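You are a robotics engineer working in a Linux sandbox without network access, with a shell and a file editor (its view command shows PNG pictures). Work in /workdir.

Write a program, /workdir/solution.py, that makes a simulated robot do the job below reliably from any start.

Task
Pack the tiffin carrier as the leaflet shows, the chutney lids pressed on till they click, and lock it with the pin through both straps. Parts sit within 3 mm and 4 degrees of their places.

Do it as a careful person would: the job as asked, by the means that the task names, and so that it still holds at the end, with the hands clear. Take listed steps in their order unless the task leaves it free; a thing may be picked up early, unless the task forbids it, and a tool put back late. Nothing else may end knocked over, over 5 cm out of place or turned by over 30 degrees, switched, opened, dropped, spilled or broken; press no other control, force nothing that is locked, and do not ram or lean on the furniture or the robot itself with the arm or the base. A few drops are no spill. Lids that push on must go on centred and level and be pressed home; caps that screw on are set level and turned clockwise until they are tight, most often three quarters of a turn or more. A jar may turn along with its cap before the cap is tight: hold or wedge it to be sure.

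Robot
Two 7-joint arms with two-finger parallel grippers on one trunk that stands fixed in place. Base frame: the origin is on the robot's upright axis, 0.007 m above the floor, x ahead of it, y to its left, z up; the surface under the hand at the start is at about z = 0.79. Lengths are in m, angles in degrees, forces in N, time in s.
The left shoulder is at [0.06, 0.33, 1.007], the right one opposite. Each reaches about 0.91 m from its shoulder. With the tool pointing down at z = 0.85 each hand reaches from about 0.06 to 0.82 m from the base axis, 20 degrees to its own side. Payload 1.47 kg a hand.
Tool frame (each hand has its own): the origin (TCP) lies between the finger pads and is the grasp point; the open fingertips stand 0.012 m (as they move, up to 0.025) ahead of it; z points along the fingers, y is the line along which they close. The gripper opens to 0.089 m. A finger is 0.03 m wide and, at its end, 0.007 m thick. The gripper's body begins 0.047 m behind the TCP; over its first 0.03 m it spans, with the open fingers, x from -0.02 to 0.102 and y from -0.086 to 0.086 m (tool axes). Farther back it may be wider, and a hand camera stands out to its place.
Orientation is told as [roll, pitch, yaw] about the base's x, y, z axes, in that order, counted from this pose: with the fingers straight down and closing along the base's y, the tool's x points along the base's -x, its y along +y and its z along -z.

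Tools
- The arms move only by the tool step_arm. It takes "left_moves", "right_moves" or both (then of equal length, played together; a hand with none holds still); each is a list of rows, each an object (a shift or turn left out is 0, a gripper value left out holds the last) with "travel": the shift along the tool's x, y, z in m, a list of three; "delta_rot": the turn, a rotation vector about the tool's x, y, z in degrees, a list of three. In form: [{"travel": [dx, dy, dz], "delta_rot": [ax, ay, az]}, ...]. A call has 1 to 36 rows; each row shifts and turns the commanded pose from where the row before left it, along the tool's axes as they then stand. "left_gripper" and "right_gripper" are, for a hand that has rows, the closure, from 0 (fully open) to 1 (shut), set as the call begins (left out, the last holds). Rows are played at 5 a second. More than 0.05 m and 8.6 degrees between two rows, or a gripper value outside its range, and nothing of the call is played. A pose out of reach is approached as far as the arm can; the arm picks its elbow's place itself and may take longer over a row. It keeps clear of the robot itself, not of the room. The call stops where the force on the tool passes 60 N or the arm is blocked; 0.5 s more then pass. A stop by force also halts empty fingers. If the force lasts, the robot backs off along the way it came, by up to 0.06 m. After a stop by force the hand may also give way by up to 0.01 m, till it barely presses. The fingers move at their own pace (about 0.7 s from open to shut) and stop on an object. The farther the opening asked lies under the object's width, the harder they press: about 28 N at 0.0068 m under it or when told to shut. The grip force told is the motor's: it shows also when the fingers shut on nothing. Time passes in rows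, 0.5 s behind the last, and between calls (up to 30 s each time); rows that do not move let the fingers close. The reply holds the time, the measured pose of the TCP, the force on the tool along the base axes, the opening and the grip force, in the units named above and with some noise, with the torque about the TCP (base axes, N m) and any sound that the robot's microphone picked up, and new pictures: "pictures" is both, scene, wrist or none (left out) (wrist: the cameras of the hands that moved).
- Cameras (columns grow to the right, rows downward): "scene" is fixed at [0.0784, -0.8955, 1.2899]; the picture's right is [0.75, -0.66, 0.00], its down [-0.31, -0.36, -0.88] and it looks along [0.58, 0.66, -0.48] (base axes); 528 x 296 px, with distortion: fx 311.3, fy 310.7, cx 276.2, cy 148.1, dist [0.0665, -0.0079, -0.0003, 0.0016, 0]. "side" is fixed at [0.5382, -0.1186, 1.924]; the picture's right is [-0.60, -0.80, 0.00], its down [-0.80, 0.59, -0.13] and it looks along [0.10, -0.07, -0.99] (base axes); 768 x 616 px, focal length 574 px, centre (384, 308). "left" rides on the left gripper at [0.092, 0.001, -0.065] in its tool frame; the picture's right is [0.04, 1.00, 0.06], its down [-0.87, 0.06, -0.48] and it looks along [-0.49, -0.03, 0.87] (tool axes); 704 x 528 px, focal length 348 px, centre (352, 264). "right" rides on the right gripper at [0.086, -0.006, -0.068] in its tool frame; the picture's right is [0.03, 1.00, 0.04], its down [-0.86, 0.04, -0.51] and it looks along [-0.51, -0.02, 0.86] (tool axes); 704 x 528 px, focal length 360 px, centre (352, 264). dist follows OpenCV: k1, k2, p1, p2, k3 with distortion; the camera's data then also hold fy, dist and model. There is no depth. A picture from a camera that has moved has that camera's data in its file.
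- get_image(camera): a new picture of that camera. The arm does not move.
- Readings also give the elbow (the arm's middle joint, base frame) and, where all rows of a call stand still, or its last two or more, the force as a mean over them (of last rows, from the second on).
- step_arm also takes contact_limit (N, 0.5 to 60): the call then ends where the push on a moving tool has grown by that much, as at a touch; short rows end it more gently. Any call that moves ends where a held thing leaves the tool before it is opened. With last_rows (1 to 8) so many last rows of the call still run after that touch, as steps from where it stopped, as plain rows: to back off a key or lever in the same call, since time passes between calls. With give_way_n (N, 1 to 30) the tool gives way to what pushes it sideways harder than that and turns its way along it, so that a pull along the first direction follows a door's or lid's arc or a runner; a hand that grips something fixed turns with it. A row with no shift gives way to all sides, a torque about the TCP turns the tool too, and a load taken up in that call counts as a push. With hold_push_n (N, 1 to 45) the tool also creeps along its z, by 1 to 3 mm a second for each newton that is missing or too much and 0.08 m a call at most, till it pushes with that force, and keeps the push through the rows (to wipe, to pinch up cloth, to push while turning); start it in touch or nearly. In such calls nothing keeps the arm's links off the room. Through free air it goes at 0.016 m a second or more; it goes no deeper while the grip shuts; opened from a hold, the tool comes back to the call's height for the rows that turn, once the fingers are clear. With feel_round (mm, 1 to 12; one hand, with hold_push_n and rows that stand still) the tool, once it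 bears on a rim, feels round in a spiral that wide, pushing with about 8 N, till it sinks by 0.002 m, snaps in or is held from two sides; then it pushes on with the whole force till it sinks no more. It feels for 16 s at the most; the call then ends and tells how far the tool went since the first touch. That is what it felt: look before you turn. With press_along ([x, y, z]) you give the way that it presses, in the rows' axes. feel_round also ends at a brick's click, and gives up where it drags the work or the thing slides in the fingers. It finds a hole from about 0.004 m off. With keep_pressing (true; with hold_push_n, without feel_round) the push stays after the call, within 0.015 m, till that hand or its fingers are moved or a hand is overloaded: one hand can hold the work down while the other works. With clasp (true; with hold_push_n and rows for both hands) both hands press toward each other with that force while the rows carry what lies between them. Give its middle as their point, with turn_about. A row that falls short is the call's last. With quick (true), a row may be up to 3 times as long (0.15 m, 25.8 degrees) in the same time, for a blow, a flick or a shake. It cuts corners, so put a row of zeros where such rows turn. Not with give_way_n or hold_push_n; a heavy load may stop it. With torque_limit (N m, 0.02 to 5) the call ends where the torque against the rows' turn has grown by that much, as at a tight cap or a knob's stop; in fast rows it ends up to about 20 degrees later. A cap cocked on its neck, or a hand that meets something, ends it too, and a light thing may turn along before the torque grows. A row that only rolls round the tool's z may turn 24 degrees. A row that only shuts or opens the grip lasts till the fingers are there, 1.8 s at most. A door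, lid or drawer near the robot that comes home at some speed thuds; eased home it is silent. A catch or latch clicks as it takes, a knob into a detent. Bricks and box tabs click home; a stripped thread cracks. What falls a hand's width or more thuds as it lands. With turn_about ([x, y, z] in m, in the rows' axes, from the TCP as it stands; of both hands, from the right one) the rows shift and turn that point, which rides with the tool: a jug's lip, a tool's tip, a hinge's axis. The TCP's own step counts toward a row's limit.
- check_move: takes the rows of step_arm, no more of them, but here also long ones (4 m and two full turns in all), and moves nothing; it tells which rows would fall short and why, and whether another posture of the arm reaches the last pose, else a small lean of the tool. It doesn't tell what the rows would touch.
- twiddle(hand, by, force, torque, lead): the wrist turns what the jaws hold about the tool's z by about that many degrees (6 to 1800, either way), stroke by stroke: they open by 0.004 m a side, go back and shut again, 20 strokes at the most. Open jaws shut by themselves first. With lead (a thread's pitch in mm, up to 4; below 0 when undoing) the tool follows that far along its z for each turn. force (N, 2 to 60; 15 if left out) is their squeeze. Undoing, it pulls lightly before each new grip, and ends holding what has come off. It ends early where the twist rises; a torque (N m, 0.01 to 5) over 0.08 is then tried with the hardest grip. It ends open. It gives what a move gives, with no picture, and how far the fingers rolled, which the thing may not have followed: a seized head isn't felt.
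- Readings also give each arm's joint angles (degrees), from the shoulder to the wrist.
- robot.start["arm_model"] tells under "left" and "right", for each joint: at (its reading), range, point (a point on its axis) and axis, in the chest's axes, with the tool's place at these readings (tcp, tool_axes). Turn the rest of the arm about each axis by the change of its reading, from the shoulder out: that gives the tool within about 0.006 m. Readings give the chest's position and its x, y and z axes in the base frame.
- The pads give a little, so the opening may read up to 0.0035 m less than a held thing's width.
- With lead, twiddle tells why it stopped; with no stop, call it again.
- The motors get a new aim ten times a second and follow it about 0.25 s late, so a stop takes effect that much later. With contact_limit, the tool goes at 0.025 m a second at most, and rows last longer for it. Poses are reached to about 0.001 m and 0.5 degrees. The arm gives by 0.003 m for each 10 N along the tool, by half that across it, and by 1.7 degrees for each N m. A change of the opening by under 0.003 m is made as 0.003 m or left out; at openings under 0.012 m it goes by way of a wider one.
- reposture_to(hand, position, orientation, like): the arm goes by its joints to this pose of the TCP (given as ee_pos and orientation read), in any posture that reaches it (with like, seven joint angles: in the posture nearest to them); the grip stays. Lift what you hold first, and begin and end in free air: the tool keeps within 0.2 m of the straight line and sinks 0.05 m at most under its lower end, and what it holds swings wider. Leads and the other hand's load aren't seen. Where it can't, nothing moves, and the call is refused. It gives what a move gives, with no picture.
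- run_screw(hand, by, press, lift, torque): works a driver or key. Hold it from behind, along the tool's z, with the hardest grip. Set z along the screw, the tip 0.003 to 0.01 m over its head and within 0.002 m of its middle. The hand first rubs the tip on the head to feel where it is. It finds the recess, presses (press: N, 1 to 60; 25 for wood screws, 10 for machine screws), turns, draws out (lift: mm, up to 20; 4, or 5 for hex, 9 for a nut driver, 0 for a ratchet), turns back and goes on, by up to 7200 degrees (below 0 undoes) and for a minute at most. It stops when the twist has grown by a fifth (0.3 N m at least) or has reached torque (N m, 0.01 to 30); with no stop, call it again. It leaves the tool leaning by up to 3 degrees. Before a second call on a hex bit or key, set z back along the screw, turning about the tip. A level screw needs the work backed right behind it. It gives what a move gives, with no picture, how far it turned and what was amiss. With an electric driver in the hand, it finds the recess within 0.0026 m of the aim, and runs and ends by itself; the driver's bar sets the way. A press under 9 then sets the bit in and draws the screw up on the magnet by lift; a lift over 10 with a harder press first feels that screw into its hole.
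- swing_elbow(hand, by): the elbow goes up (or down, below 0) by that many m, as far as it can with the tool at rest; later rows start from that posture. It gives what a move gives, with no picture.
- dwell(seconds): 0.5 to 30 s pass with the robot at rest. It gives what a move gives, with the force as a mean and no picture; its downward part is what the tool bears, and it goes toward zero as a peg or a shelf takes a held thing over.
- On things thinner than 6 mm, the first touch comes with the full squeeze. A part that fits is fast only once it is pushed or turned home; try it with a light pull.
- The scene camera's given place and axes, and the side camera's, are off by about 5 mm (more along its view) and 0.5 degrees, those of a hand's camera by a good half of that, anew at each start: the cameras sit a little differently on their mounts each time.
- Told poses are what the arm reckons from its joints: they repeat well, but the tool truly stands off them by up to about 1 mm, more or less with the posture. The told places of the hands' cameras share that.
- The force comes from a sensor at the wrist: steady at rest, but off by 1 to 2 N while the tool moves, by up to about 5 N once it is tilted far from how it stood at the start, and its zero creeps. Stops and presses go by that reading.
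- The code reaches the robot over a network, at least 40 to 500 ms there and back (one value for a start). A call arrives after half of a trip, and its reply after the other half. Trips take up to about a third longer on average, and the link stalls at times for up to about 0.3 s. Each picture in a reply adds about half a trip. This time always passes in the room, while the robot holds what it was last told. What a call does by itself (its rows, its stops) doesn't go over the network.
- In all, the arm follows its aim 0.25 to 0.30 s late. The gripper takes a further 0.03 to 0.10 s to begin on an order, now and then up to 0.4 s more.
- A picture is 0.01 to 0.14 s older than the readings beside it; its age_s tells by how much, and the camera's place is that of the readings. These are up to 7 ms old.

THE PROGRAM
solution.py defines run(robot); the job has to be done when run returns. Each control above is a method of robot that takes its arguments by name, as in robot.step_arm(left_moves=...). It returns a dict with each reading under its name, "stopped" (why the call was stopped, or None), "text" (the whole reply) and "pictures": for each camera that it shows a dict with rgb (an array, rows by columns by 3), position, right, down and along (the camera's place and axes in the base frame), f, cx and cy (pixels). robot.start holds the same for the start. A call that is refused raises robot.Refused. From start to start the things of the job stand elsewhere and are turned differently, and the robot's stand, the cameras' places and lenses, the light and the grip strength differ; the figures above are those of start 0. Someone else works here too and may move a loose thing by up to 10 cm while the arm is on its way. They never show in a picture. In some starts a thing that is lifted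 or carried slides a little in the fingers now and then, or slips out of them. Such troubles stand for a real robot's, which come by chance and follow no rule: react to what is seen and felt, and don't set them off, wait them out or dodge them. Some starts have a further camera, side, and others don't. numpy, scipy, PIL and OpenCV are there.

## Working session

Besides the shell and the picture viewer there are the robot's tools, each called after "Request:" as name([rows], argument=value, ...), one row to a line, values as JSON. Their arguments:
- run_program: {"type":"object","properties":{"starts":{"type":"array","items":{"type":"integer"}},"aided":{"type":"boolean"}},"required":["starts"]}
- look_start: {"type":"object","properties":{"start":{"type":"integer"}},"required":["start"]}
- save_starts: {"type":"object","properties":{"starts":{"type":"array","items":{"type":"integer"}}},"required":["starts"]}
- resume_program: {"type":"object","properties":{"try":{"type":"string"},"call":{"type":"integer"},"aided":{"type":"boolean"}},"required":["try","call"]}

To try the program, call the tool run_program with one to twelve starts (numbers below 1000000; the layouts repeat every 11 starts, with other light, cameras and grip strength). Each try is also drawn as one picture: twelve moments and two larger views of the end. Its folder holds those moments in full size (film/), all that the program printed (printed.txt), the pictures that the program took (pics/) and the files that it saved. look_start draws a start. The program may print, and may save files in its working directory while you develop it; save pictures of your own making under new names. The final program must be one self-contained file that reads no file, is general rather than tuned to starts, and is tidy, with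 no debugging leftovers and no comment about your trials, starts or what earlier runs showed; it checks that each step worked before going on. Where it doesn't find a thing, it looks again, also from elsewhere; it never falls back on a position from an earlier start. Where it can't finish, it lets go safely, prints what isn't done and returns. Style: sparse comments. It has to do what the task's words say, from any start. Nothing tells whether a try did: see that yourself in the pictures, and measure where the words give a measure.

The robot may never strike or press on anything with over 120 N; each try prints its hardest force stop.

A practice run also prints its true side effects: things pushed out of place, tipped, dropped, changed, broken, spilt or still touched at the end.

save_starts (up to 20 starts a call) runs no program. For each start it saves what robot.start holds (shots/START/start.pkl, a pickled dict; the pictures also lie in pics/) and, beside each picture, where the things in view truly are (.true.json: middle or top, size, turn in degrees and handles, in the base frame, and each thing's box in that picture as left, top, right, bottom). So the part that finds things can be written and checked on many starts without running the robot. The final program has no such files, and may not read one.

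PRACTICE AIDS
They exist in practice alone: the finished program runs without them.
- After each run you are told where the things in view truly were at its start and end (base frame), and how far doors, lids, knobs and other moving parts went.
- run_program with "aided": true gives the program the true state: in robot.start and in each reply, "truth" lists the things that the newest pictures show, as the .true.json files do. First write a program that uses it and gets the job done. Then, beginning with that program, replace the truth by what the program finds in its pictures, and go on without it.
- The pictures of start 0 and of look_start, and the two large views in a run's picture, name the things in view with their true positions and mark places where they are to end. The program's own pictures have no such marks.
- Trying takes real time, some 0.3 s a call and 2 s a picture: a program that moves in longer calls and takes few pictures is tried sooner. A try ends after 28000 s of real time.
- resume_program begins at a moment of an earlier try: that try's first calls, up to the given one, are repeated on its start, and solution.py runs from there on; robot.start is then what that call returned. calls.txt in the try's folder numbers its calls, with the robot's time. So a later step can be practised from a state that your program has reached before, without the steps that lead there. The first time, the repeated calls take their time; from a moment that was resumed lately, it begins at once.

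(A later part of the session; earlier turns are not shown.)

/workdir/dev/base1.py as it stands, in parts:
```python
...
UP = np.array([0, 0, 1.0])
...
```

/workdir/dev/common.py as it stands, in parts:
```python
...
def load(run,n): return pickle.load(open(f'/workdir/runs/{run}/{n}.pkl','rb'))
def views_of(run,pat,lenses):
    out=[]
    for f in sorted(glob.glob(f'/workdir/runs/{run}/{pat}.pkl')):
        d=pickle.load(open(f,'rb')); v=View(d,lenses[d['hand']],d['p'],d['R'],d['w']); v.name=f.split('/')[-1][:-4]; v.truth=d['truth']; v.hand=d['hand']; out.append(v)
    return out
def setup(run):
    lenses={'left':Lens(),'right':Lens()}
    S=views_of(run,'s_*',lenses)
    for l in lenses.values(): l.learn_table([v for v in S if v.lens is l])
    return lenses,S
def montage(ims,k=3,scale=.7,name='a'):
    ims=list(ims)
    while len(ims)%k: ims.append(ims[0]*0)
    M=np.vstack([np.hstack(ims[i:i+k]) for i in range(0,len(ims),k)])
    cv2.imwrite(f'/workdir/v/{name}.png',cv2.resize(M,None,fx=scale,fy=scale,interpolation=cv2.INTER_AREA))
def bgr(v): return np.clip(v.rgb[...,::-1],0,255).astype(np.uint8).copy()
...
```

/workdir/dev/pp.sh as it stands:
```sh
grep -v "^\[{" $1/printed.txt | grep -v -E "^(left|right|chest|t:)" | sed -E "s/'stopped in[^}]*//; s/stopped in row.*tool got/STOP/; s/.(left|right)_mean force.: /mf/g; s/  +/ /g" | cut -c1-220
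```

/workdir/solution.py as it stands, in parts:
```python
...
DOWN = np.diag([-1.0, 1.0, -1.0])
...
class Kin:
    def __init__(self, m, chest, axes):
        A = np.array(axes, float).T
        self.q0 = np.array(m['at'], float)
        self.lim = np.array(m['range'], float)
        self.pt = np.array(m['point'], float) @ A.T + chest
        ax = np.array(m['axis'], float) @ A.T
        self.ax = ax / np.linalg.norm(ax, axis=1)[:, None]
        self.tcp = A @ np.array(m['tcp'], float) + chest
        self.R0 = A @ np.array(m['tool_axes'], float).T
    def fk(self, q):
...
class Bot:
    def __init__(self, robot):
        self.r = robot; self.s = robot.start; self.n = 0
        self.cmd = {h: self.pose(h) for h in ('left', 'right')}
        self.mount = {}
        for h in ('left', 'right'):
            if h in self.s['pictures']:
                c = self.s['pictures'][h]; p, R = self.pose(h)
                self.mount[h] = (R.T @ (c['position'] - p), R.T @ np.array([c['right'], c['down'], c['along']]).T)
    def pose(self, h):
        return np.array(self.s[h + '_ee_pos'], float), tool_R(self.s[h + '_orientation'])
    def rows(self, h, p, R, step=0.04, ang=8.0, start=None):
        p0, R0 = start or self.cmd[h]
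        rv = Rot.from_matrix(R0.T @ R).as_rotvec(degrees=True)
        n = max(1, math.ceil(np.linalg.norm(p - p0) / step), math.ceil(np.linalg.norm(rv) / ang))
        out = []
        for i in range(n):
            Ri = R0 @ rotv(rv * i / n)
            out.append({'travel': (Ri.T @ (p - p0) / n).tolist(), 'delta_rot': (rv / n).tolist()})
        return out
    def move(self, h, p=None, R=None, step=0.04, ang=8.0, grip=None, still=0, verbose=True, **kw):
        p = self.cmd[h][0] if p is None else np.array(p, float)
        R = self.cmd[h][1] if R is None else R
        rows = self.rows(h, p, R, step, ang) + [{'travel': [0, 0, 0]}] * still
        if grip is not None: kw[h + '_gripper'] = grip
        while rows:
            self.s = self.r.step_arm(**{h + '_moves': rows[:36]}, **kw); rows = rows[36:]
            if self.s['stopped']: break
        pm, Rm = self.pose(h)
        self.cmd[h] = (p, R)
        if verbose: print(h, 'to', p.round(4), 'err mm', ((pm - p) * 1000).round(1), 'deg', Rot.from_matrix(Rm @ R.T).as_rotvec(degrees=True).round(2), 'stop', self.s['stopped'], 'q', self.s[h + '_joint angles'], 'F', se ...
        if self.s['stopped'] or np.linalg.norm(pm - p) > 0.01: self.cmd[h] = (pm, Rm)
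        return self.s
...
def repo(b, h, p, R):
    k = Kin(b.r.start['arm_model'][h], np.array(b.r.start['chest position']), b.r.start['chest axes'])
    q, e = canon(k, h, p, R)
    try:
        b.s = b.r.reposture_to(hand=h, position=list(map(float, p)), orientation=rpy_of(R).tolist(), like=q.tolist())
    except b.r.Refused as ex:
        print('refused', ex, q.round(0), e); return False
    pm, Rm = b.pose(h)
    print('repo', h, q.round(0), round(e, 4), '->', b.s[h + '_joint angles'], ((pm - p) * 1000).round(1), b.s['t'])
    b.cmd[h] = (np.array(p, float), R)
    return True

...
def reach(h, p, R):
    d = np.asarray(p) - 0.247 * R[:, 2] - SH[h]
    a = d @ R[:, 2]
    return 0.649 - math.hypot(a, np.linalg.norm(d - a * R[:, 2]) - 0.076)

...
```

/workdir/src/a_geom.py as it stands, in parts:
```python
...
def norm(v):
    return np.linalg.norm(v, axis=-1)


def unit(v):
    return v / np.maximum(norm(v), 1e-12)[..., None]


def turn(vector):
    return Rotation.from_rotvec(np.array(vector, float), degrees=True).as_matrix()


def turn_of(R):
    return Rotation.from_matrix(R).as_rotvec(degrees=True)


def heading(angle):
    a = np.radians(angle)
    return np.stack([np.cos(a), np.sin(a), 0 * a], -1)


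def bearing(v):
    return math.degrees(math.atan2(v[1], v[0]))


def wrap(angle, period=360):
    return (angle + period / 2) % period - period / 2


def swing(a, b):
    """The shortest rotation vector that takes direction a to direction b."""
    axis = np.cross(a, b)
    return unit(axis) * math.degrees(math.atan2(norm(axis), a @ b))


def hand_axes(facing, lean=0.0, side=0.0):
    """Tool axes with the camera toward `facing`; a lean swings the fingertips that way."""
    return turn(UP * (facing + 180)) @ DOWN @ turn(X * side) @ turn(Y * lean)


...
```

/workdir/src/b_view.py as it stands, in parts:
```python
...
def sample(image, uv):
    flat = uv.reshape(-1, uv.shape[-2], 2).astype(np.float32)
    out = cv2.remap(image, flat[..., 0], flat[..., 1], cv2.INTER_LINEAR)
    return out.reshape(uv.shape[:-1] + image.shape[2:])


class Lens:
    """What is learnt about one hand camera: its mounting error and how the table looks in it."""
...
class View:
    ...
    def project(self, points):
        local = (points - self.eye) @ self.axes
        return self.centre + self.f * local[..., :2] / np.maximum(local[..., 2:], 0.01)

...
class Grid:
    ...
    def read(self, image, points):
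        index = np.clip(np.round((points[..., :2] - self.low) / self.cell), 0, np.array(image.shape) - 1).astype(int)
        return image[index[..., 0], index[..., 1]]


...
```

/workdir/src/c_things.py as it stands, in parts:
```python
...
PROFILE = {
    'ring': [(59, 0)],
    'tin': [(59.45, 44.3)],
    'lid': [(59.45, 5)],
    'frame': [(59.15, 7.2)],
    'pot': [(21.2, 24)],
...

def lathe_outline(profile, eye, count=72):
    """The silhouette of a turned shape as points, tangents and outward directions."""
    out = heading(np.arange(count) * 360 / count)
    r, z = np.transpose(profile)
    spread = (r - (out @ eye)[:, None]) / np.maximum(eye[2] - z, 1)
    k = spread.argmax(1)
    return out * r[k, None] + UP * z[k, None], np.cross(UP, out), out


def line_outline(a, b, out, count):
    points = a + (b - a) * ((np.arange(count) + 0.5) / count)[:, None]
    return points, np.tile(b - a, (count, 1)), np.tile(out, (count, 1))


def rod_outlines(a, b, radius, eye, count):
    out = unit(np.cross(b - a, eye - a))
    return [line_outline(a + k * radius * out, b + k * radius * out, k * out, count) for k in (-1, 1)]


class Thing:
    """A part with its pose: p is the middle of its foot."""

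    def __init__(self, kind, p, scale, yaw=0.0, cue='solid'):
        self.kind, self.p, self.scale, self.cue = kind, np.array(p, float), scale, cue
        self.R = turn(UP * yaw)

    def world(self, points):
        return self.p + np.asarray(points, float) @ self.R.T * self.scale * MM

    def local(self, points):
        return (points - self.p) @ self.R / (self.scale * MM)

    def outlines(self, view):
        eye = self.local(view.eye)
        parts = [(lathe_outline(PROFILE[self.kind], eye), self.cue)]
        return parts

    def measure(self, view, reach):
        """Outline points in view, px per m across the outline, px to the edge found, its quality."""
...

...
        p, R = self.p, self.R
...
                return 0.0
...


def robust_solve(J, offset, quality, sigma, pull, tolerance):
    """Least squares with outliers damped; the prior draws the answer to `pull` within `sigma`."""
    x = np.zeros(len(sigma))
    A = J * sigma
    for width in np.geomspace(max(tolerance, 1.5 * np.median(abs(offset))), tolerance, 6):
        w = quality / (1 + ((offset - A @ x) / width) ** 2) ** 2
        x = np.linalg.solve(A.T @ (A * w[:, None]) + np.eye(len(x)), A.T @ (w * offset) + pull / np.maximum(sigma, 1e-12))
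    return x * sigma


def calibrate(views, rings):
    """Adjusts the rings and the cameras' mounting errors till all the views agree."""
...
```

```bash
cd /workdir && python - <<'E'
import re
s=open('src/c_things.py').read()
s=s.replace("'tin': [(59, 44.3)]","'tin': [(59.45, 44.3)]").replace("'lid': [(59, 7)]","'lid': [(59.45, 5)]").replace("'frame': [(59, 8)]","'frame': [(59.15, 7.2)]")
s=s.replace('''

def robust_solve''','''
    def fit(self, views, reach, shift=(20, 20, 0), twist=(0, 0, 0)):
        """Fits the pose to the views, within `shift` mm and `twist` degrees; returns the share of outline found."""
        sigma = np.r_[np.multiply(shift, MM), np.radians(twist)] / 2
        p, R = self.p, self.R
        for span in np.r_[np.geomspace(reach, 1.2, 5), 1.2]:
            points, gain, offset, quality = map(np.concatenate, zip(*(self.measure(v, span * MM) for v in views)))
            if len(points) < 15:
                return 0.0
            pull = np.r_[p - self.p, np.radians(turn_of(R @ self.R.T))]
            step = robust_solve(np.c_[gain, np.cross(points - self.p, gain)], offset, quality, sigma, pull,
                                0.7 + span * MM * np.median(norm(gain)) / 3)
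            self.p, self.R = self.p + step[:3], turn(np.degrees(step[3:])) @ self.R
        return float(np.mean((quality > 0.25) & (abs(offset) < 1 + 0.4 * MM * norm(gain))))


def robust_solve''',1)
open('src/c_things.py','w').write(s)
E
cat >> dev/common.py <<'E'
NAME={'tin':'tiffin tin','lid':'tiffin lid','frame':'tiffin frame','cap':'chutney pot lid','idli':'idli','pin':'locking pin'}
def calibrated(k):
    run=f'007_start{k}'; lenses,S=setup(run); T=load(run,'truth'); C=views_of(run,'c_*',lenses)
    fr=T['tiffin frame'][0]; z0=fr['foot_top_z'][0]; s=fr['size'][0]/.128
    tr=[(n,t) for n in ('tin','lid','frame') for t in T[NAME[n]]]
    rings=[Thing('ring',np.r_[t['centre'][:2],z0+s*MM*PROFILE[n][0][1]],s) for n,t in tr]
    calibrate(S+C,rings)
    s=np.mean([r.scale*59/PROFILE[n][0][0] for r,(n,t) in zip(rings,tr)])
    z0=np.mean([r.p[2]-s*MM*PROFILE[n][0][1] for r,(n,t) in zip(rings,tr)])
    return lenses,S,C,views_of(run,'h_*',lenses),T,z0,s
def draw(im,v,th,col=(0,255,255),zoom=1,org=(0,0)):
    for (P,_,_),cue in th.outlines(v):
        for u in v.project(th.world(P)): cv2.circle(im,tuple((((u-org+.5)*zoom-.5)*16).astype(int)),12,col,-1,cv2.LINE_AA,4)
    return im
def zoomed(v,ths,half=None,size=480):
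    uv=np.concatenate([v.project(th.world(P)) for th in ths for (P,_,_),_ in th.outlines(v)]); uv=np.clip(uv,0,[703,527])
    c=((uv.min(0)+uv.max(0))/2).round(); half=half or int((uv.max(0)-uv.min(0)).max()*.55+8)
    im=cv2.resize(cv2.getRectSubPix(bgr(v),(2*half,2*half),(c[0]-.5,c[1]-.5)),(size,size),interpolation=cv2.INTER_CUBIC)
    for th in ths: draw(im,v,th,(255,0,255),size/2/half,c-half)
    return im
E
cat > dev/t_prof.py <<'E'
exec(open('/workdir/dev/common.py').read())
D={n:[] for n in ('cap','idli','red','green')}
for k in range(11):
    lenses,S,C,H,T,z0,s=calibrated(k); V=S+C+H; line=''
    for n,kind,name,cue in (('cap','cap','chutney pot lid','solid'),('idli','idli','idli','on leaf'),('red','pot','tomato chutney pot','red'),('green','pot','mint chutney pot','green')):
        for t in T[name]:
            th=Thing(kind,np.r_[t['centre'][:2],z0+(3.4*MM*s if kind=='idli' else 0)],s,cue=cue); q=th.fit(V,4)
            line+=' %s %s %.2f'%(n[0],((th.p[:2]-t['centre'][:2])*1e3).round(1),q)
            if kind=='idli': line+=str((np.array(t['size'])/s*1e3).round(0).astype(int))
            for v in V:
                P,g,o,q=th.measure(v,2*MM); L=th.local(P); e=th.local(v.eye); out=unit(L*FLAT); r=norm(L*FLAT)
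                kap=(r-out@e)/(e[2]-L[:,2]); A=r+kap*L[:,2]+o/np.sum(g*out,1)/s/MM
                D[n].append(np.c_[kap,A,q])
    print(k,line)
for n,d in D.items():
    d=np.concatenate(d); print(n)
    for a in np.arange(-1.2,1.21,.2):
        m=abs(d[:,0]-a)<.1; mm=m&(d[:,2]>.4)
        if mm.sum()>20:
            c=np.polyfit(d[mm,0]-a,d[mm,1],1); print('  k %.1f A %.2f slope %.1f sd %.2f n %d good %.2f'%(a,c[1],c[0],np.std(d[mm,1]-np.polyval(c,d[mm,0]-a)),mm.sum(),mm.sum()/m.sum()))
E
python dev/t_prof.py
```

```text
0  c [-0.8 -0.2] 0.85 c [-1.5 -0.7] 0.90 i [-0.1 -0.1] 0.92[44 44 20] i [-0.5  0. ] 0.66[44 44 20] i [-0.4  0.2] 0.78[44 44 20] r [-0.2 -0.9] 0.94 g [-0.5 -0.6] 0.93
1  c [0.1 0. ] 0.80 c [-0.2  0. ] 0.90 i [0.4 0.6] 0.75[44 44 20] i [0.9 0.4] 0.82[44 44 20] i [0.3 0.2] 0.87[44 44 20] r [ 0.4 -0.4] 0.89 g [ 0.2 -0.1] 0.80
2  c [-0.6  0.7] 0.78 c [-0.7  0.3] 0.84 i [-0.2 -0.1] 0.95[43 43 20] i [-0.  -0.2] 0.61[43 43 20] i [-0.2 -0.4] 0.87[43 43 20] r [-0.8  0.4] 0.93 g [-0.1  0.4] 0.97
3  c [ 0.3 -0.5] 0.92 c [ 0.4 -1.3] 0.87 i [ 0.2 -0.6] 0.76[44 44 20] i [0.2 0.1] 0.62[44 44 20] i [ 0.1 -0.3] 0.88[44 44 20] r [ 0.6 -1.5] 0.94 g [ 0.  -0.9] 0.92
4  c [0.6 0.1] 0.85 c [0.4 0.5] 0.87 i [-0.6 -0.6] 0.72[44 44 20] i [-0.  -1.1] 0.71[44 44 20] i [-0.5 -1. ] 0.85[44 44 20] r [0.4 0.2] 0.95 g [0.2 0.3] 0.98
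5  c [0.8 0.4] 0.75 c [0.1 1.6] 0.84 i [ 0.2 -0.4] 0.60[44 44 20] i [ 0.2 -0.4] 0.69[44 44 20] i [-0.4 -1. ] 0.81[44 44 20] r [0.1 0.8] 0.96 g [0.5 0.9] 0.97
6  c [-1.1  0.3] 0.77 c [-0.8  0.5] 0.71 i [-0.1  1.1] 0.80[44 44 20] i [0.2 0.2] 0.77[44 44 20] i [0.4 1.3] 0.77[44 44 20] r [-0.7 -0.2] 0.97 g [-0.7  0.6] 0.94
7  c [-0.1  0.1] 0.86 c [-0.4 -0.6] 0.70 i [0.5 0.5] 0.90[43 43 20] i [0.1 0.7] 0.81[43 43 20] i [0.5 0.5] 0.95[43 43 20] r [-0.1  0.3] 0.99 g [ 0.5 -0.1] 0.98
8  c [-0.4  0.9] 0.74 c [-1.4 -0.2] 0.82 i [-0.1  0.7] 0.80[44 44 20] i [-0.5  0.8] 0.77[44 44 20] i [-0.7 -0. ] 1.00[44 44 20] r [ 0.1 -0.1] 0.97 g [ 0.1 -0.1] 0.96
9  c [-1.6  0.2] 0.81 c [-1.7  1. ] 0.83 i [0.3 0.2] 0.67[44 44 19] i [-0.5 -0.8] 0.66[44 44 19] i [0.  0.2] 0.83[44 44 19] r [-0.7  0.1] 0.93 g [-1.3  0.9] 0.87
10  c [-0.5 -0.1] 0.72 c [-0.5 -1.3] 0.92 i [0.3 0.8] 0.70[44 44 19] i [-0.2  1. ] 0.70[44 44 19] i [-0.3  0.3] 0.74[44 44 19] r [-0.3 -1. ] 0.93 g [-0.3 -0.5] 0.96
cap
  k -1.2 A 23.25 slope -1.4 sd 1.22 n 119 good 0.66
  k -1.0 A 23.53 slope 4.2 sd 0.84 n 362 good 0.82
  k -0.8 A 23.86 slope 0.1 sd 0.84 n 633 good 0.86
  k -0.6 A 24.09 slope 1.1 sd 0.72 n 929 good 0.81
  k -0.4 A 24.29 slope 0.5 sd 0.54 n 1173 good 0.73
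  k -0.2 A 24.03 slope -2.5 sd 0.74 n 1482 good 0.73
  k -0.0 A 24.59 slope 8.3 sd 0.47 n 1927 good 0.95
  k 0.2 A 26.43 slope 9.5 sd 0.40 n 1947 good 1.00
  k 0.4 A 28.33 slope 10.0 sd 0.43 n 1764 good 1.00
  k 0.6 A 30.38 slope 10.5 sd 0.46 n 1243 good 1.00
  k 0.8 A 32.37 slope 9.9 sd 0.54 n 919 good 1.00
  k 1.0 A 34.46 slope 10.1 sd 0.62 n 472 good 1.00
  k 1.2 A 36.52 slope 10.4 sd 0.73 n 363 good 1.00
idli
  k -1.2 A 15.22 slope 6.4 sd 0.69 n 305 good 0.94
  k -1.0 A 16.22 slope 4.9 sd 0.68 n 485 good 0.92
  k -0.8 A 17.15 slope 4.2 sd 0.64 n 579 good 0.92
  k -0.6 A 18.06 slope 4.0 sd 0.86 n 866 good 0.94
  k -0.4 A 18.78 slope 3.7 sd 0.99 n 1252 good 0.93
  k -0.2 A 20.06 slope 9.2 sd 0.60 n 1828 good 0.95
  k -0.0 A 21.99 slope 10.0 sd 0.42 n 3089 good 0.92
  k 0.2 A 24.24 slope 11.9 sd 0.47 n 2244 good 0.78
  k 0.4 A 26.65 slope 12.4 sd 0.56 n 1079 good 0.67
  k 0.6 A 29.09 slope 12.8 sd 0.54 n 577 good 0.62
  k 0.8 A 31.63 slope 11.5 sd 0.60 n 344 good 0.57
  k 1.0 A 34.09 slope 14.1 sd 0.60 n 238 good 0.62
  k 1.2 A 36.95 slope 14.4 sd 0.52 n 184 good 0.52
red
  k -1.2 A -7.89 slope 22.9 sd 0.62 n 91 good 1.00
  k -1.0 A -3.03 slope 22.1 sd 0.62 n 168 good 1.00
  k -0.8 A 1.77 slope 25.0 sd 0.53 n 228 good 1.00
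  k -0.6 A 6.61 slope 23.5 sd 0.47 n 450 good 1.00
  k -0.4 A 11.31 slope 24.4 sd 0.41 n 682 good 1.00
  k -0.2 A 16.20 slope 24.8 sd 0.38 n 1013 good 1.00
  k -0.0 A 21.00 slope 23.6 sd 0.39 n 1024 good 1.00
  k 0.2 A 25.64 slope 23.2 sd 0.41 n 996 good 1.00
  k 0.4 A 30.49 slope 24.2 sd 0.44 n 794 good 1.00
  k 0.6 A 35.16 slope 23.9 sd 0.52 n 572 good 0.99
  k 0.8 A 39.74 slope 22.4 sd 0.56 n 350 good 0.97
  k 1.0 A 44.31 slope 21.6 sd 0.76 n 82 good 0.69
  k 1.2 A 48.66 slope 25.6 sd 0.42 n 30 good 0.28
green
  k -1.2 A -8.18 slope 28.2 sd 0.93 n 101 good 0.94
  k -1.0 A -3.15 slope 23.5 sd 0.65 n 147 good 0.97
  k -0.8 A 1.53 slope 25.2 sd 0.69 n 264 good 0.99
  k -0.6 A 6.31 slope 24.1 sd 0.54 n 415 good 1.00
  k -0.4 A 11.24 slope 24.7 sd 0.46 n 559 good 1.00
  k -0.2 A 16.11 slope 24.9 sd 0.38 n 892 good 1.00
  k -0.0 A 20.93 slope 23.7 sd 0.35 n 1309 good 1.00
  k 0.2 A 25.58 slope 23.5 sd 0.38 n 1301 good 1.00
  k 0.4 A 30.29 slope 23.2 sd 0.40 n 639 good 1.00
  k 0.6 A 35.05 slope 23.8 sd 0.53 n 462 good 1.00
  k 0.8 A 39.77 slope 24.0 sd 0.58 n 272 good 0.99
  k 1.0 A 44.48 slope 23.5 sd 0.54 n 107 good 0.82
  k 1.2 A 48.91 slope 21.8 sd 0.46 n 39 good 0.34
```

```bash
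cd /workdir && python - <<'E'
s=open('src/c_things.py').read()
a=s.index("    'pot':"); b=s.index("}\n",a)
s=s[:a]+"""    'pot': [(20.9, 23.9)],
    'cap': [(24.4, 0.7), (24.6, 8), (24.35, 10.1)],
    'idli': [(20.5, 4.2), (22, 9.3), (21.85, 12.1), (20.5, 13.8)],
"""+s[b:]
s=s.replace('''class Thing:''','''def box_outlines(box, eye, spacing):
    """The edges of an upright box that are seen against the background, its foot left out."""
    lines = []
    for axis, i, j in itertools.product(range(3), (0, 1), (0, 1)):
        u, v = (axis + 1) % 3, (axis + 2) % 3
        ends, out = np.array(box, float), np.zeros(3)
        ends[:, u], ends[:, v], out[u], out[v] = box[i][u], box[j][v], 2 * i - 1, 2 * j - 1
        facing = (eye - ends[0]) * out > 0
        if facing[u] != facing[v] and out[2] >= 0:
            lines.append(line_outline(*ends, out, 1 + int(norm(ends[1] - ends[0]) / spacing)))
    return lines


def strap_outlines(side, eye):
    faces = sorted((side * STRAP_IN, side * STRAP_OUT))
    lines = box_outlines([[faces[0], -STRAP_HALF, 25], [faces[1], STRAP_HALF, STRAP_TOP]], eye, 3)
    hole = np.array([min(faces, key=lambda x: abs(x - eye[0])), 0, HOLE_HEIGHT])
    if abs(unit(eye - hole)[0]) > 0.3:
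        for out in (Y, UP, -Y, -UP):
            along = np.cross(X, out)
            lines.append(line_outline(hole + HOLE_HALF * (out - along), hole + HOLE_HALF * (out + along), out, 4))
    return lines


def joined(lines):
    return [np.concatenate(part) for part in zip(*lines)]


class Thing:''')
s=s.replace('''        parts = [(lathe_outline(PROFILE[self.kind], eye), self.cue)]
''','''        if self.kind == 'pin':
            head = rod_outlines(-X * PIN_HEAD, X * PIN_HEAD, 6.5, eye, 14)
            head += [line_outline(k * X * PIN_HEAD + z - 2 * Y, k * X * PIN_HEAD + z + 2 * Y, k * X, 5)
                     for k in (1,) for z in [UP * 6 * np.sign(PIN_HEAD - k * eye[0])]]
            return [(joined(head), 'dark'), (joined(rod_outlines(-X * 18, X * (12 - PIN_TIP), 3.2, eye, 40)), self.cue)]
        parts = [(lathe_outline(PROFILE[self.kind], eye), self.cue)]
        if self.kind == 'lid':
            ends = [UP * HANDLE_HEIGHT + k * X * 19 for k in (-1, 1)]
            parts.append((joined(rod_outlines(*ends, 6.5, eye, 14)), 'dark'))
        if self.kind == 'frame':
            parts.append((joined(strap_outlines(1, eye) + strap_outlines(-1, eye)), 'any'))
''')
s=s.replace('''

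def lathe_outline''','''STRAP_IN, STRAP_OUT, STRAP_HALF, STRAP_TOP = 61, 64, 11.5, 110.5
HOLE_HEIGHT, HOLE_HALF = 98, 5
HANDLE_HEIGHT = 39.5
PIN_HEAD, PIN_TIP = 13, 158


def lathe_outline''',1)
open('src/c_things.py','w').write(s)
E
cat > dev/t_fr.py <<'E'
exec(open('/workdir/dev/common.py').read())
ims=[]
for k in range(11):
    lenses,S,C,H,T,z0,s=calibrated(k); V=S+C+H; line=''
    for kind,dy,dz in (('frame',0,0),('lid',90,0),('pin',0,6)):
        t=T[NAME[kind]][0]; p=np.r_[t['centre'][:2],z0+dz*s*MM]+(heading(t['yaw'])*72.5*s*MM if kind=='pin' else 0)
        h=[v for v in H if v.name=='h_'+NAME[kind].replace(' ','_')]
        for vs in (V,h):
            th=Thing(kind,p+[.002,-.002,0],s,t['yaw']+dy+1.5)
            if kind=='pin': th.R=th.R@turn(-Y*1)
            q=th.fit(vs,5,twist=(0,0,10))
            line+=' %s %s %.1f %.2f'%(kind[0],((th.p-p)[:2]*1e3).round(1),wrap(bearing(th.R[:,0])-t['yaw']-dy),q)
        if kind=='frame' and k in (0,7,10,3):
            th.fit(V,3,twist=(0,0,10))
            ok=[v for v in V if sample(v.clear,v.project(th.world([[62,0,110],[-62,0,110],[0,0,0]]))).min()>.9]
            v=max(ok,key=lambda v:abs(unit(th.local(v.eye)-UP*98)[0])/norm(v.eye-th.p)); ims.append(zoomed(v,[th],size=700))
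    print(k,line)
montage(ims,2,1)
E
python dev/t_fr.py
```

```text
0  f [ 0.1 -0.3] -0.1 0.88 f [0.1 0. ] -0.1 0.91 l [-0.3  0.1] 0.0 0.92 l [-0.2 -0.1] -0.1 0.94 p [-0.6 -0.7] -0.2 0.65 p [-2.5  0.3] -0.4 0.56
1  f [ 0.3 -0.4] -0.6 0.88 f [-0.3 -0.4] -0.3 0.92 l [ 1.  -0.1] 0.1 0.99 l [1.4 0.2] 0.1 1.00 p [-0.4  0.9] -0.3 0.85 p [-1.   0.3] -0.4 0.91
2  f [ 0.2 -0.3] -0.6 0.90 f [-0.1  0.5] -0.5 0.93 l [ 0.3 -0.1] -0.1 0.95 l [ 0.2 -0.2] 0.0 0.90 p [0.8 0.2] 0.3 0.87 p [0.7 0.1] 0.4 0.96
3  f [ 1.  -0.8] -0.2 0.83 f [ 0.9 -1.3] -0.3 0.88 l [ 0.5 -0.9] -0.5 0.95 l [ 0.3 -0.4] -0.4 1.00 p [-0.1 -1.7] -0.0 0.61 p [-0.8 -1.6] 0.2 0.85
4  f [-0.5 -0.4] 0.0 0.86 f [0.1 0.1] 0.1 0.88 l [-1.  -0.9] 0.4 0.91 l [-0.7 -0.8] 0.3 0.87 p [0.6 1. ] 0.5 0.87 p [0.3 0.7] 0.2 0.89
5  f [-0.1  0.2] 0.0 0.88 f [0.1 0.5] -0.1 0.84 l [-0.7 -0.7] -0.2 0.96 l [-0.3 -1.1] -0.1 0.87 p [-0.3  1. ] -0.2 0.77 p [-0.9  1.4] -0.2 0.87
6  f [-0.1  0.5] 0.4 0.83 f [-0.6  0.4] 0.3 0.94 l [ 0.4 -0. ] 0.0 0.97 l [1.1 0.3] -0.0 0.99 p [0.1 0.6] 0.1 0.75 p [-0.7  1. ] 0.1 0.88
7  f [0.8 0.7] -0.5 0.89 f [0.2 0.5] -0.5 0.90 l [0.2 0.3] -0.3 0.94 l [0.1 0.4] -0.1 0.97 p [-0.1 -0.6] -0.7 0.82 p [-0.8 -0.6] -0.9 0.78
8  f [-0.3  0.9] 0.4 0.87 f [-1.   0.8] 0.2 0.89 l [0.  0.4] -0.0 0.98 l [0.2 0.2] -0.0 1.00 p [0.1 0.3] -0.3 0.68 p [-0.8  0.7] -0.2 0.89
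9  f [-1.  -0.2] -0.6 0.86 f [-1.5  0.2] -0.4 0.92 l [-0.8 -0.4] -0.5 0.89 l [-0.5 -0.4] -0.7 1.00 p [-0.8  1.2] 0.0 0.69 p [-1.5  1.6] -0.1 0.89
10  f [0.6 0.6] -0.5 0.86 f [0.1 0.4] -0.6 0.90 l [0.8 0.7] -0.2 0.98 l [1. 1.] -0.1 1.00 p [ 0.  -0.1] -0.2 0.81 p [-1.  -0.3] -0.1 0.62
```

View /workdir/v/a.png

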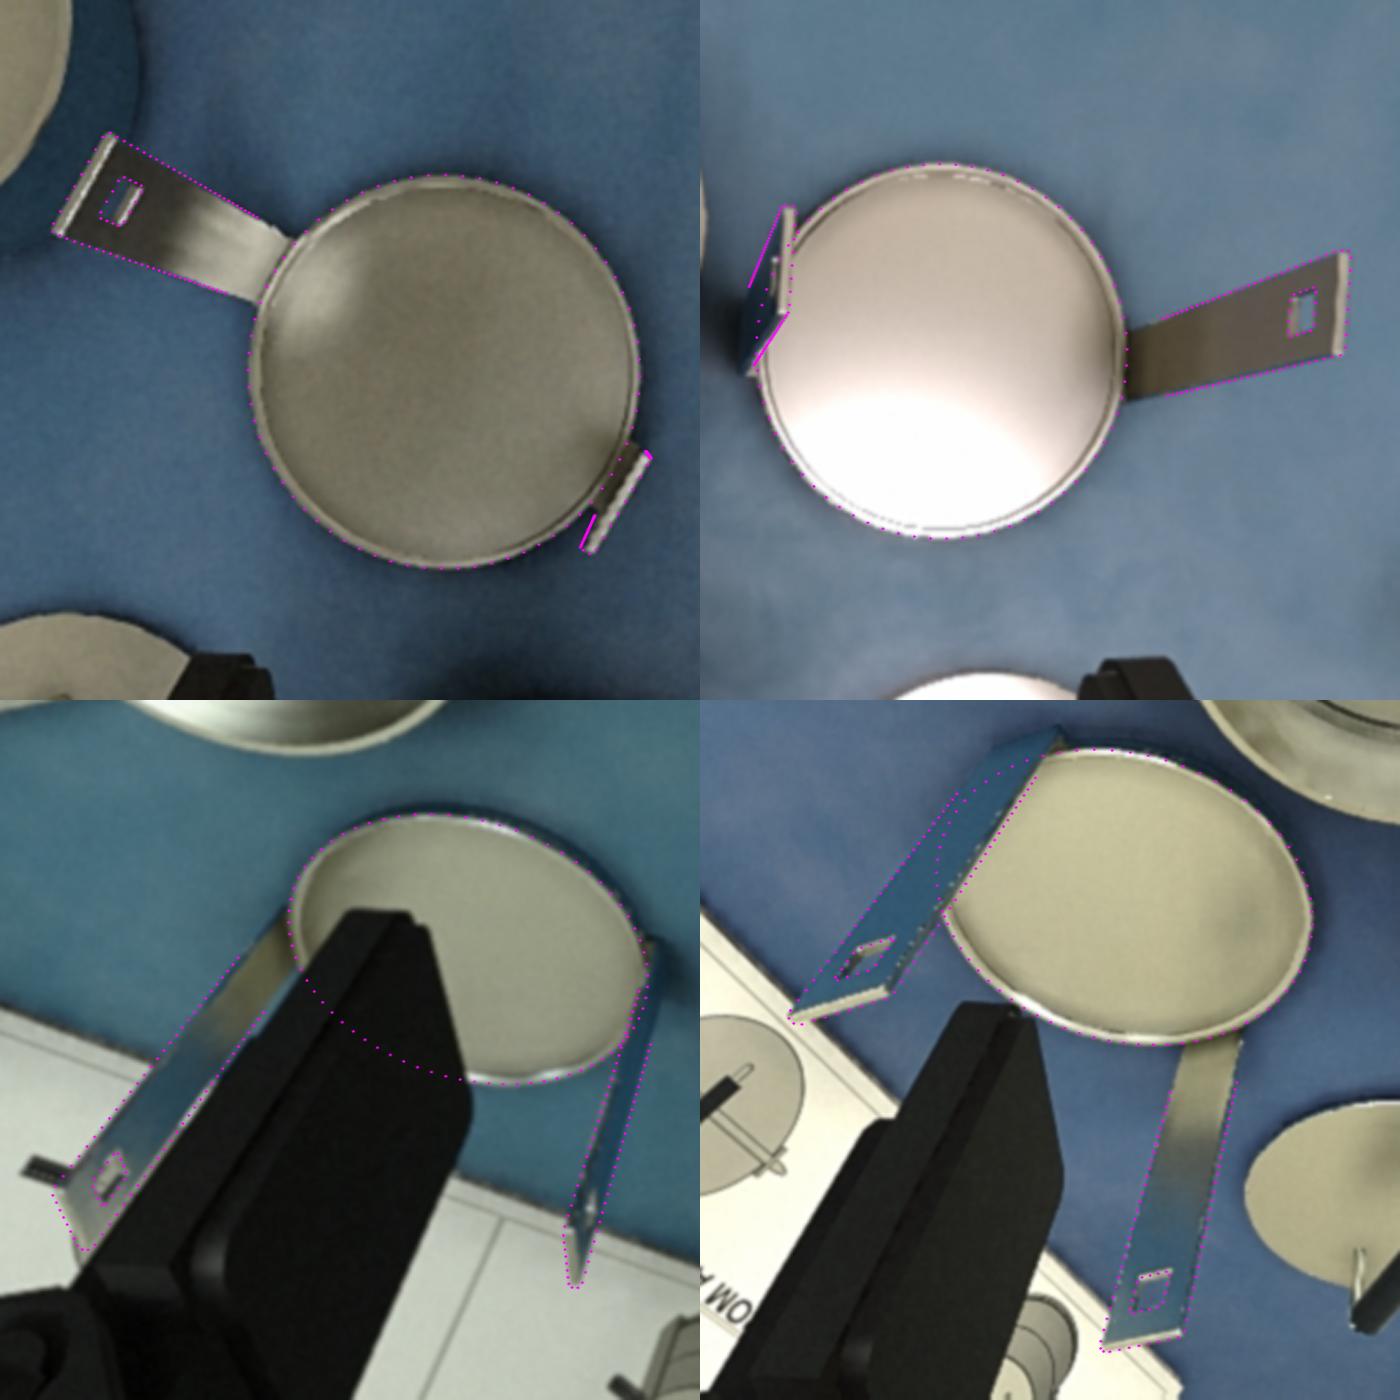

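```bash
cd /workdir && python - <<'E'
import json,glob
for k in range(20):
    D={}
    for f in glob.glob(f'shots/{k}/pics/*.true.json'):
        j=json.load(open(f)); j=j if isinstance(j,list) else j.get('things',j)
        for t in j: D[t['name']]=t
    s=D['tiffin frame']['size'][0]/.128
    print(k,'s %.2f'%s,'fr',D['tiffin frame']['centre'][:2],[(n[:16],t.get('centre',t.get('top'))[:2],[round(x*1e3) for x in t['size']]) for n,t in D.items() if not any(w in n for w in('tiffin','chutney','pin')) and n!='idli'])
E
cat > src/d_arm.py <<'E'


class Snag(Exception):
    """A step did not go as planned; it may be tried again after a fresh look."""


def facing_and_tilt(R):
    tilt = swing(-UP, R[:, 2])
    return bearing(turn(-tilt) @ R[:, 0]), tilt


class Arm:
    def __init__(self, robot, readings, name):
        self.robot, self.readings, self.name = robot, readings, name
        self.side = 1 if name == 'left' else -1
        self.shoulder = np.array(readings['chest position']) + [0.06, 0.33 * self.side, 0]
        self.lens = Lens()
        self.load = None
        self.heard = ''
        self.view = None

    @property
    def p(self):
        return np.array(self.readings[self.name + '_ee_pos'], float)

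    @property
    def R(self):
        return Rotation.from_euler('xyz', self.readings[self.name + '_orientation'], degrees=True).as_matrix() @ DOWN

    @property
    def width(self):
        return self.readings[self.name + '_gripper_width']

    @property
    def squeeze(self):
        return self.readings[self.name + '_grasp_force']

    @property
    def force(self):
        return np.array(self.readings.get(self.name + '_mean force') or self.readings[self.name + '_wrist_force'], float)

    def slack(self, p, R):
        """How far a pose lies inside the arm's reach."""
        wrist = p - 0.247 * R[:, 2] - self.shoulder
        along = wrist @ R[:, 2]
        return 0.649 - np.hypot(along, np.sqrt(np.maximum(norm(wrist) ** 2 - along ** 2, 0)) - 0.076)

    def azimuth(self, p, R):
        return bearing(p - 0.247 * R[:, 2] - self.shoulder)

    def twist(self, p, R):
        """The turn of the last joint from its middle; it cannot pass 180."""
        return wrap(facing_and_tilt(R)[0] - self.azimuth(p, R))

    def within_reach(self, p, R):
        for _ in range(40):
            short = 0.008 - self.slack(p, R)
            if short < 0.5 * MM:
                break
            p = p - short * heading(self.azimuth(p, R))
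        return p

    def line(self, start, goal, step=0.04, angle=8.0):
        """Poses along a straight line, turning the way that the last joint allows."""
        (a, b), tilts = ([self.azimuth(*e) + self.twist(*e) for e in (start, goal)],
                         [facing_and_tilt(e[1])[1] for e in (start, goal)])
        sweep = 1.1 * abs(b - a) + norm(tilts[1] - tilts[0])
        count = max(1, math.ceil(norm(goal[0] - start[0]) / step), math.ceil(sweep / angle))
        return [(start[0] + (goal[0] - start[0]) * f, turn(tilts[0] + (tilts[1] - tilts[0]) * f) @ hand_axes(a + (b - a) * f))
                for f in np.arange(1, count + 1) / count]

    def note(self, reply):
        self.readings.pop(self.name + '_mean force', None)
        self.readings.update(reply)
        self.heard += str(reply.get('heard') or '')
        if self.load:
            self.load.p, self.load.R = self.p + self.R @ self.hold[0], self.R @ self.hold[1]

    def take(self, thing):
        """From now on the thing rides with the tool, as it stands now."""
        self.load, self.hold = thing, (self.R.T @ (thing.p - self.p), self.R.T @ thing.R)

    def play(self, poses, width=None, rest=0, **options):
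        """Moves through the poses; returns why it stopped early, or None."""
        p, R, rows = self.p, self.R, []
        for p1, R1 in poses:
            count = max(1, math.ceil(norm(p1 - p) / 0.049), math.ceil(norm(turn_of(R.T @ R1)) / 8.5))
            shift, spin = (p1 - p) / count, turn_of(R.T @ R1) / count
            for _ in range(count):
                rows.append({'travel': (R.T @ shift).tolist(), 'delta_rot': spin.tolist()})
                p, R = p + shift, R @ turn(spin)
        rows += [{'travel': [0, 0, 0]}] * rest
        if width is not None:
            options[self.name + '_gripper'] = float(np.clip(1 - width / OPEN, 0, 1))
        for first in range(0, len(rows), 36):
            reply = self.robot.step_arm(**{self.name + '_moves': rows[first:first + 36]}, **options)
            self.note(reply)
            if reply['stopped']:
                return reply['stopped']
        return None

    def go(self, p, R=None, step=0.04, **options):
        return self.play(self.line((self.p, self.R), (p, self.R if R is None else R), step), **options)

    def grip(self, width):
        self.play([], width, rest=1)

    def look(self):
        picture = self.robot.get_image(camera=self.name)['pictures'][self.name]
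        self.view = View(picture, self.lens, self.p, self.R, self.width)
        return self.view

    def chain(self, angles):
        """The tool's pose and the joints' points and axes at these joint angles."""
        model, chest = self.robot.start['arm_model'][self.name], self.robot.start['chest position']
        R, shift, points, axes = np.array(self.robot.start['chest axes'], float).T, np.array(chest, float), [], []
        for point, axis, change in zip(np.array(model['point']), unit(np.array(model['axis'])), angles - model['at']):
            points.append(R @ point + shift)
            axes.append(R @ axis)
            R = R @ turn(axis * change)
            shift = points[-1] - R @ point
        return R @ model['tcp'] + shift, R @ np.transpose(model['tool_axes']), np.array(points), np.array(axes)

    def unwind(self, p, R):
        """Goes to a pose with the elbow up and the last joint near its middle."""
        angles = np.array([0, 0, 0, 90, 0, 70, 0.0])
        angles[0] = self.azimuth(p, R) * np.sign(self.chain(angles)[3][0, 2])
        for _ in range(80):
            p1, R1, points, axes = self.chain(angles)
            J = np.vstack([np.cross(axes, p1 - points).T, 0.3 * axes.T])
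            miss = np.r_[p - p1, 0.3 * np.radians(turn_of(R @ R1.T))]
            change = np.degrees(J.T @ np.linalg.solve(J @ J.T + 1e-4 * np.eye(6), miss))
            angles += change / max(1, abs(change).max() / 10)
        orientation = Rotation.from_matrix(R @ DOWN).as_euler('xyz', degrees=True)
        self.note(self.robot.reposture_to(hand=self.name, position=p.tolist(), orientation=orientation.tolist(),
                                          like=angles.tolist()))
E
cat > dev/dbg.py <<'E'


import pickle as _pk, time as _time
_log = open('log.txt', 'w'); _n = [0, 0]
np.set_printoptions(precision=4, suppress=True, linewidth=200)
def LOG(*a): print(*a, file=_log, flush=True)
_look, _play, _note = Arm.look, Arm.play, Arm.note
def _dlook(self):
    r = self.robot.get_image(camera=self.name); _n[1] += 1
    d = dict(r['pictures'][self.name]); self.view = v = View(d, self.lens, self.p, self.R, self.width)
    v.truth = r.get('truth'); v.name = 'v%03d' % _n[0]; _n[0] += 1
    d.update(truth=v.truth, hand=self.name, p=self.p, R=self.R, w=self.width, err=self.lens.error.copy(), lens=dict(vars(self.lens)))
    d['rgb'] = cv2.imencode('.png', d['rgb'])[1]
    _pk.dump(d, open(v.name + '.pkl', 'wb')); LOG('  [%d] look' % _n[1], v.name, self.name)
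    return v
def _dnote(self, reply):
    _n[1] += 1; _note(self, reply)
def _dplay(self, poses, width=None, rest=0, **o):
    h0 = self.heard; r = _play(self, poses, width, rest, **o)
    e = 'err %s %.1f' % (((self.p - poses[-1][0]) * 1e3).round(1), norm(turn_of(self.R @ poses[-1][1].T))) if poses else ''
    LOG('  [%d] t%.0f %s n%d' % (_n[1], self.readings['t'], self.name[0], len(poses)), self.p, e, 'F', self.force, 'w %.1f/%.1f' % (self.width * 1e3, self.squeeze), 'q7 %.0f' % self.readings[self.name + '_joint angles'][6], o.get('contact_limit', ''), (r or '')[:60], self.heard[len(h0):])
    return r
Arm.look, Arm.play, Arm.note = _dlook, _dplay, _dnote
E
cat > dev/e5.py <<'E'

def run(robot):
    readings = dict(robot.start)
    arms = [Arm(robot, readings, n) for n in ('left', 'right')]
    rest = lambda a: (np.array([0.40, 0.46 * a.side, 1.22]), hand_axes(15 * a.side, 20))
    for a in arms: a.play([(a.p * FLAT + UP * max(1.14, a.p[2]), a.R)])
    for a in sorted(arms, key=lambda a: -a.side * a.p[1]):
        a.unwind(*rest(a)); LOG(readings[a.name + '_joint angles'], readings['t'])
    for a in arms:
        for x, y, z, face, lean in ((0.44, 0.52, 1.22, 0, 46), (0.66, 0.38, 1.2, 0, 24), (0.62, 0.06, 1.2, -15, 27), (0.45, 0.16, 1.22, -10, 46)):
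            a.go(np.array([x, y * a.side, z]), hand_axes(face * a.side, lean), width=0.012, rest=1); a.look(); LOG(readings[a.name + '_joint angles'], a.twist(a.p, a.R))
        a.go(*rest(a))
E
cat src/[a-d]_*.py dev/dbg.py dev/e5.py > solution.py; df -h /workdir | tail -1
```

```text
0 s 1.30 fr [0.745, -0.217] [('steel idli dish', [0.69, 0.183], [204, 201, 25])]
1 s 0.99 fr [0.718, -0.253] []
2 s 1.02 fr [0.733, 0.103] [('steel urad dal c', [0.682, -0.451], [103, 103, 137]), ('steel idli dish', [0.564, 0.47], [160, 157, 20]), ('washing-up liqui', [0.451, 0.629], [74, 48, 214])]
3 s 1.20 fr [0.71, -0.216] [('steel idli dish', [0.649, 0.211], [189, 186, 23])]
4 s 1.09 fr [0.753, -0.176] [('cream cleaner', [0.485, -0.674], [78, 45, 209])]
5 s 1.01 fr [0.741, -0.159] [('steel idli dish', [0.711, 0.241], [159, 156, 19])]
6 s 0.99 fr [0.755, -0.191] [('steel idli dish', [0.652, 0.2], [156, 154, 19])]
7 s 1.06 fr [0.767, -0.07] []
8 s 1.23 fr [0.778, -0.014] []
9 s 1.09 fr [0.751, -0.21] [('steel tumbler', [0.588, 0.165], [69, 67, 94]), ('washing-up liqui', [0.413, -0.685], [75, 48, 216]), ('steel idli dish', [0.75, 0.176], [172, 169, 21])]
10 s 1.13 fr [0.734, -0.198] [('steel idli dish', [0.677, 0.226], [178, 175, 22])]
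11 s 1.30 fr [0.745, -0.217] [('steel idli dish', [0.69, 0.183], [204, 201, 25])]
12 s 0.99 fr [0.718, -0.253] [('steel idli dish', [0.717, 0.129], [156, 154, 19])]
13 s 1.02 fr [0.733, 0.103] [('steel idli dish', [0.564, 0.47], [160, 157, 20]), ('washing-up liqui', [0.451, 0.629], [74, 48, 214])]
14 s 1.20 fr [0.71, -0.216] [('steel idli dish', [0.649, 0.211], [189, 186, 23])]
15 s 1.09 fr [0.753, -0.176] [('steel idli dish', [0.723, 0.214], [172, 170, 21]), ('cream cleaner', [0.485, -0.674], [78, 45, 209])]
16 s 1.01 fr [0.741, -0.159] [('steel idli dish', [0.711, 0.241], [159, 156, 19])]
17 s 0.99 fr [0.755, -0.191] [('steel idli dish', [0.652, 0.2], [156, 154, 19])]
18 s 1.06 fr [0.767, -0.07] [('steel idli dish', [0.645, 0.368], [167, 164, 20]), ('steel urad dal c', [0.8, -0.551], [111, 111, 148])]
19 s 1.23 fr [0.778, -0.014] []
/dev/vda        252G  2.0G   80G   3% /
```

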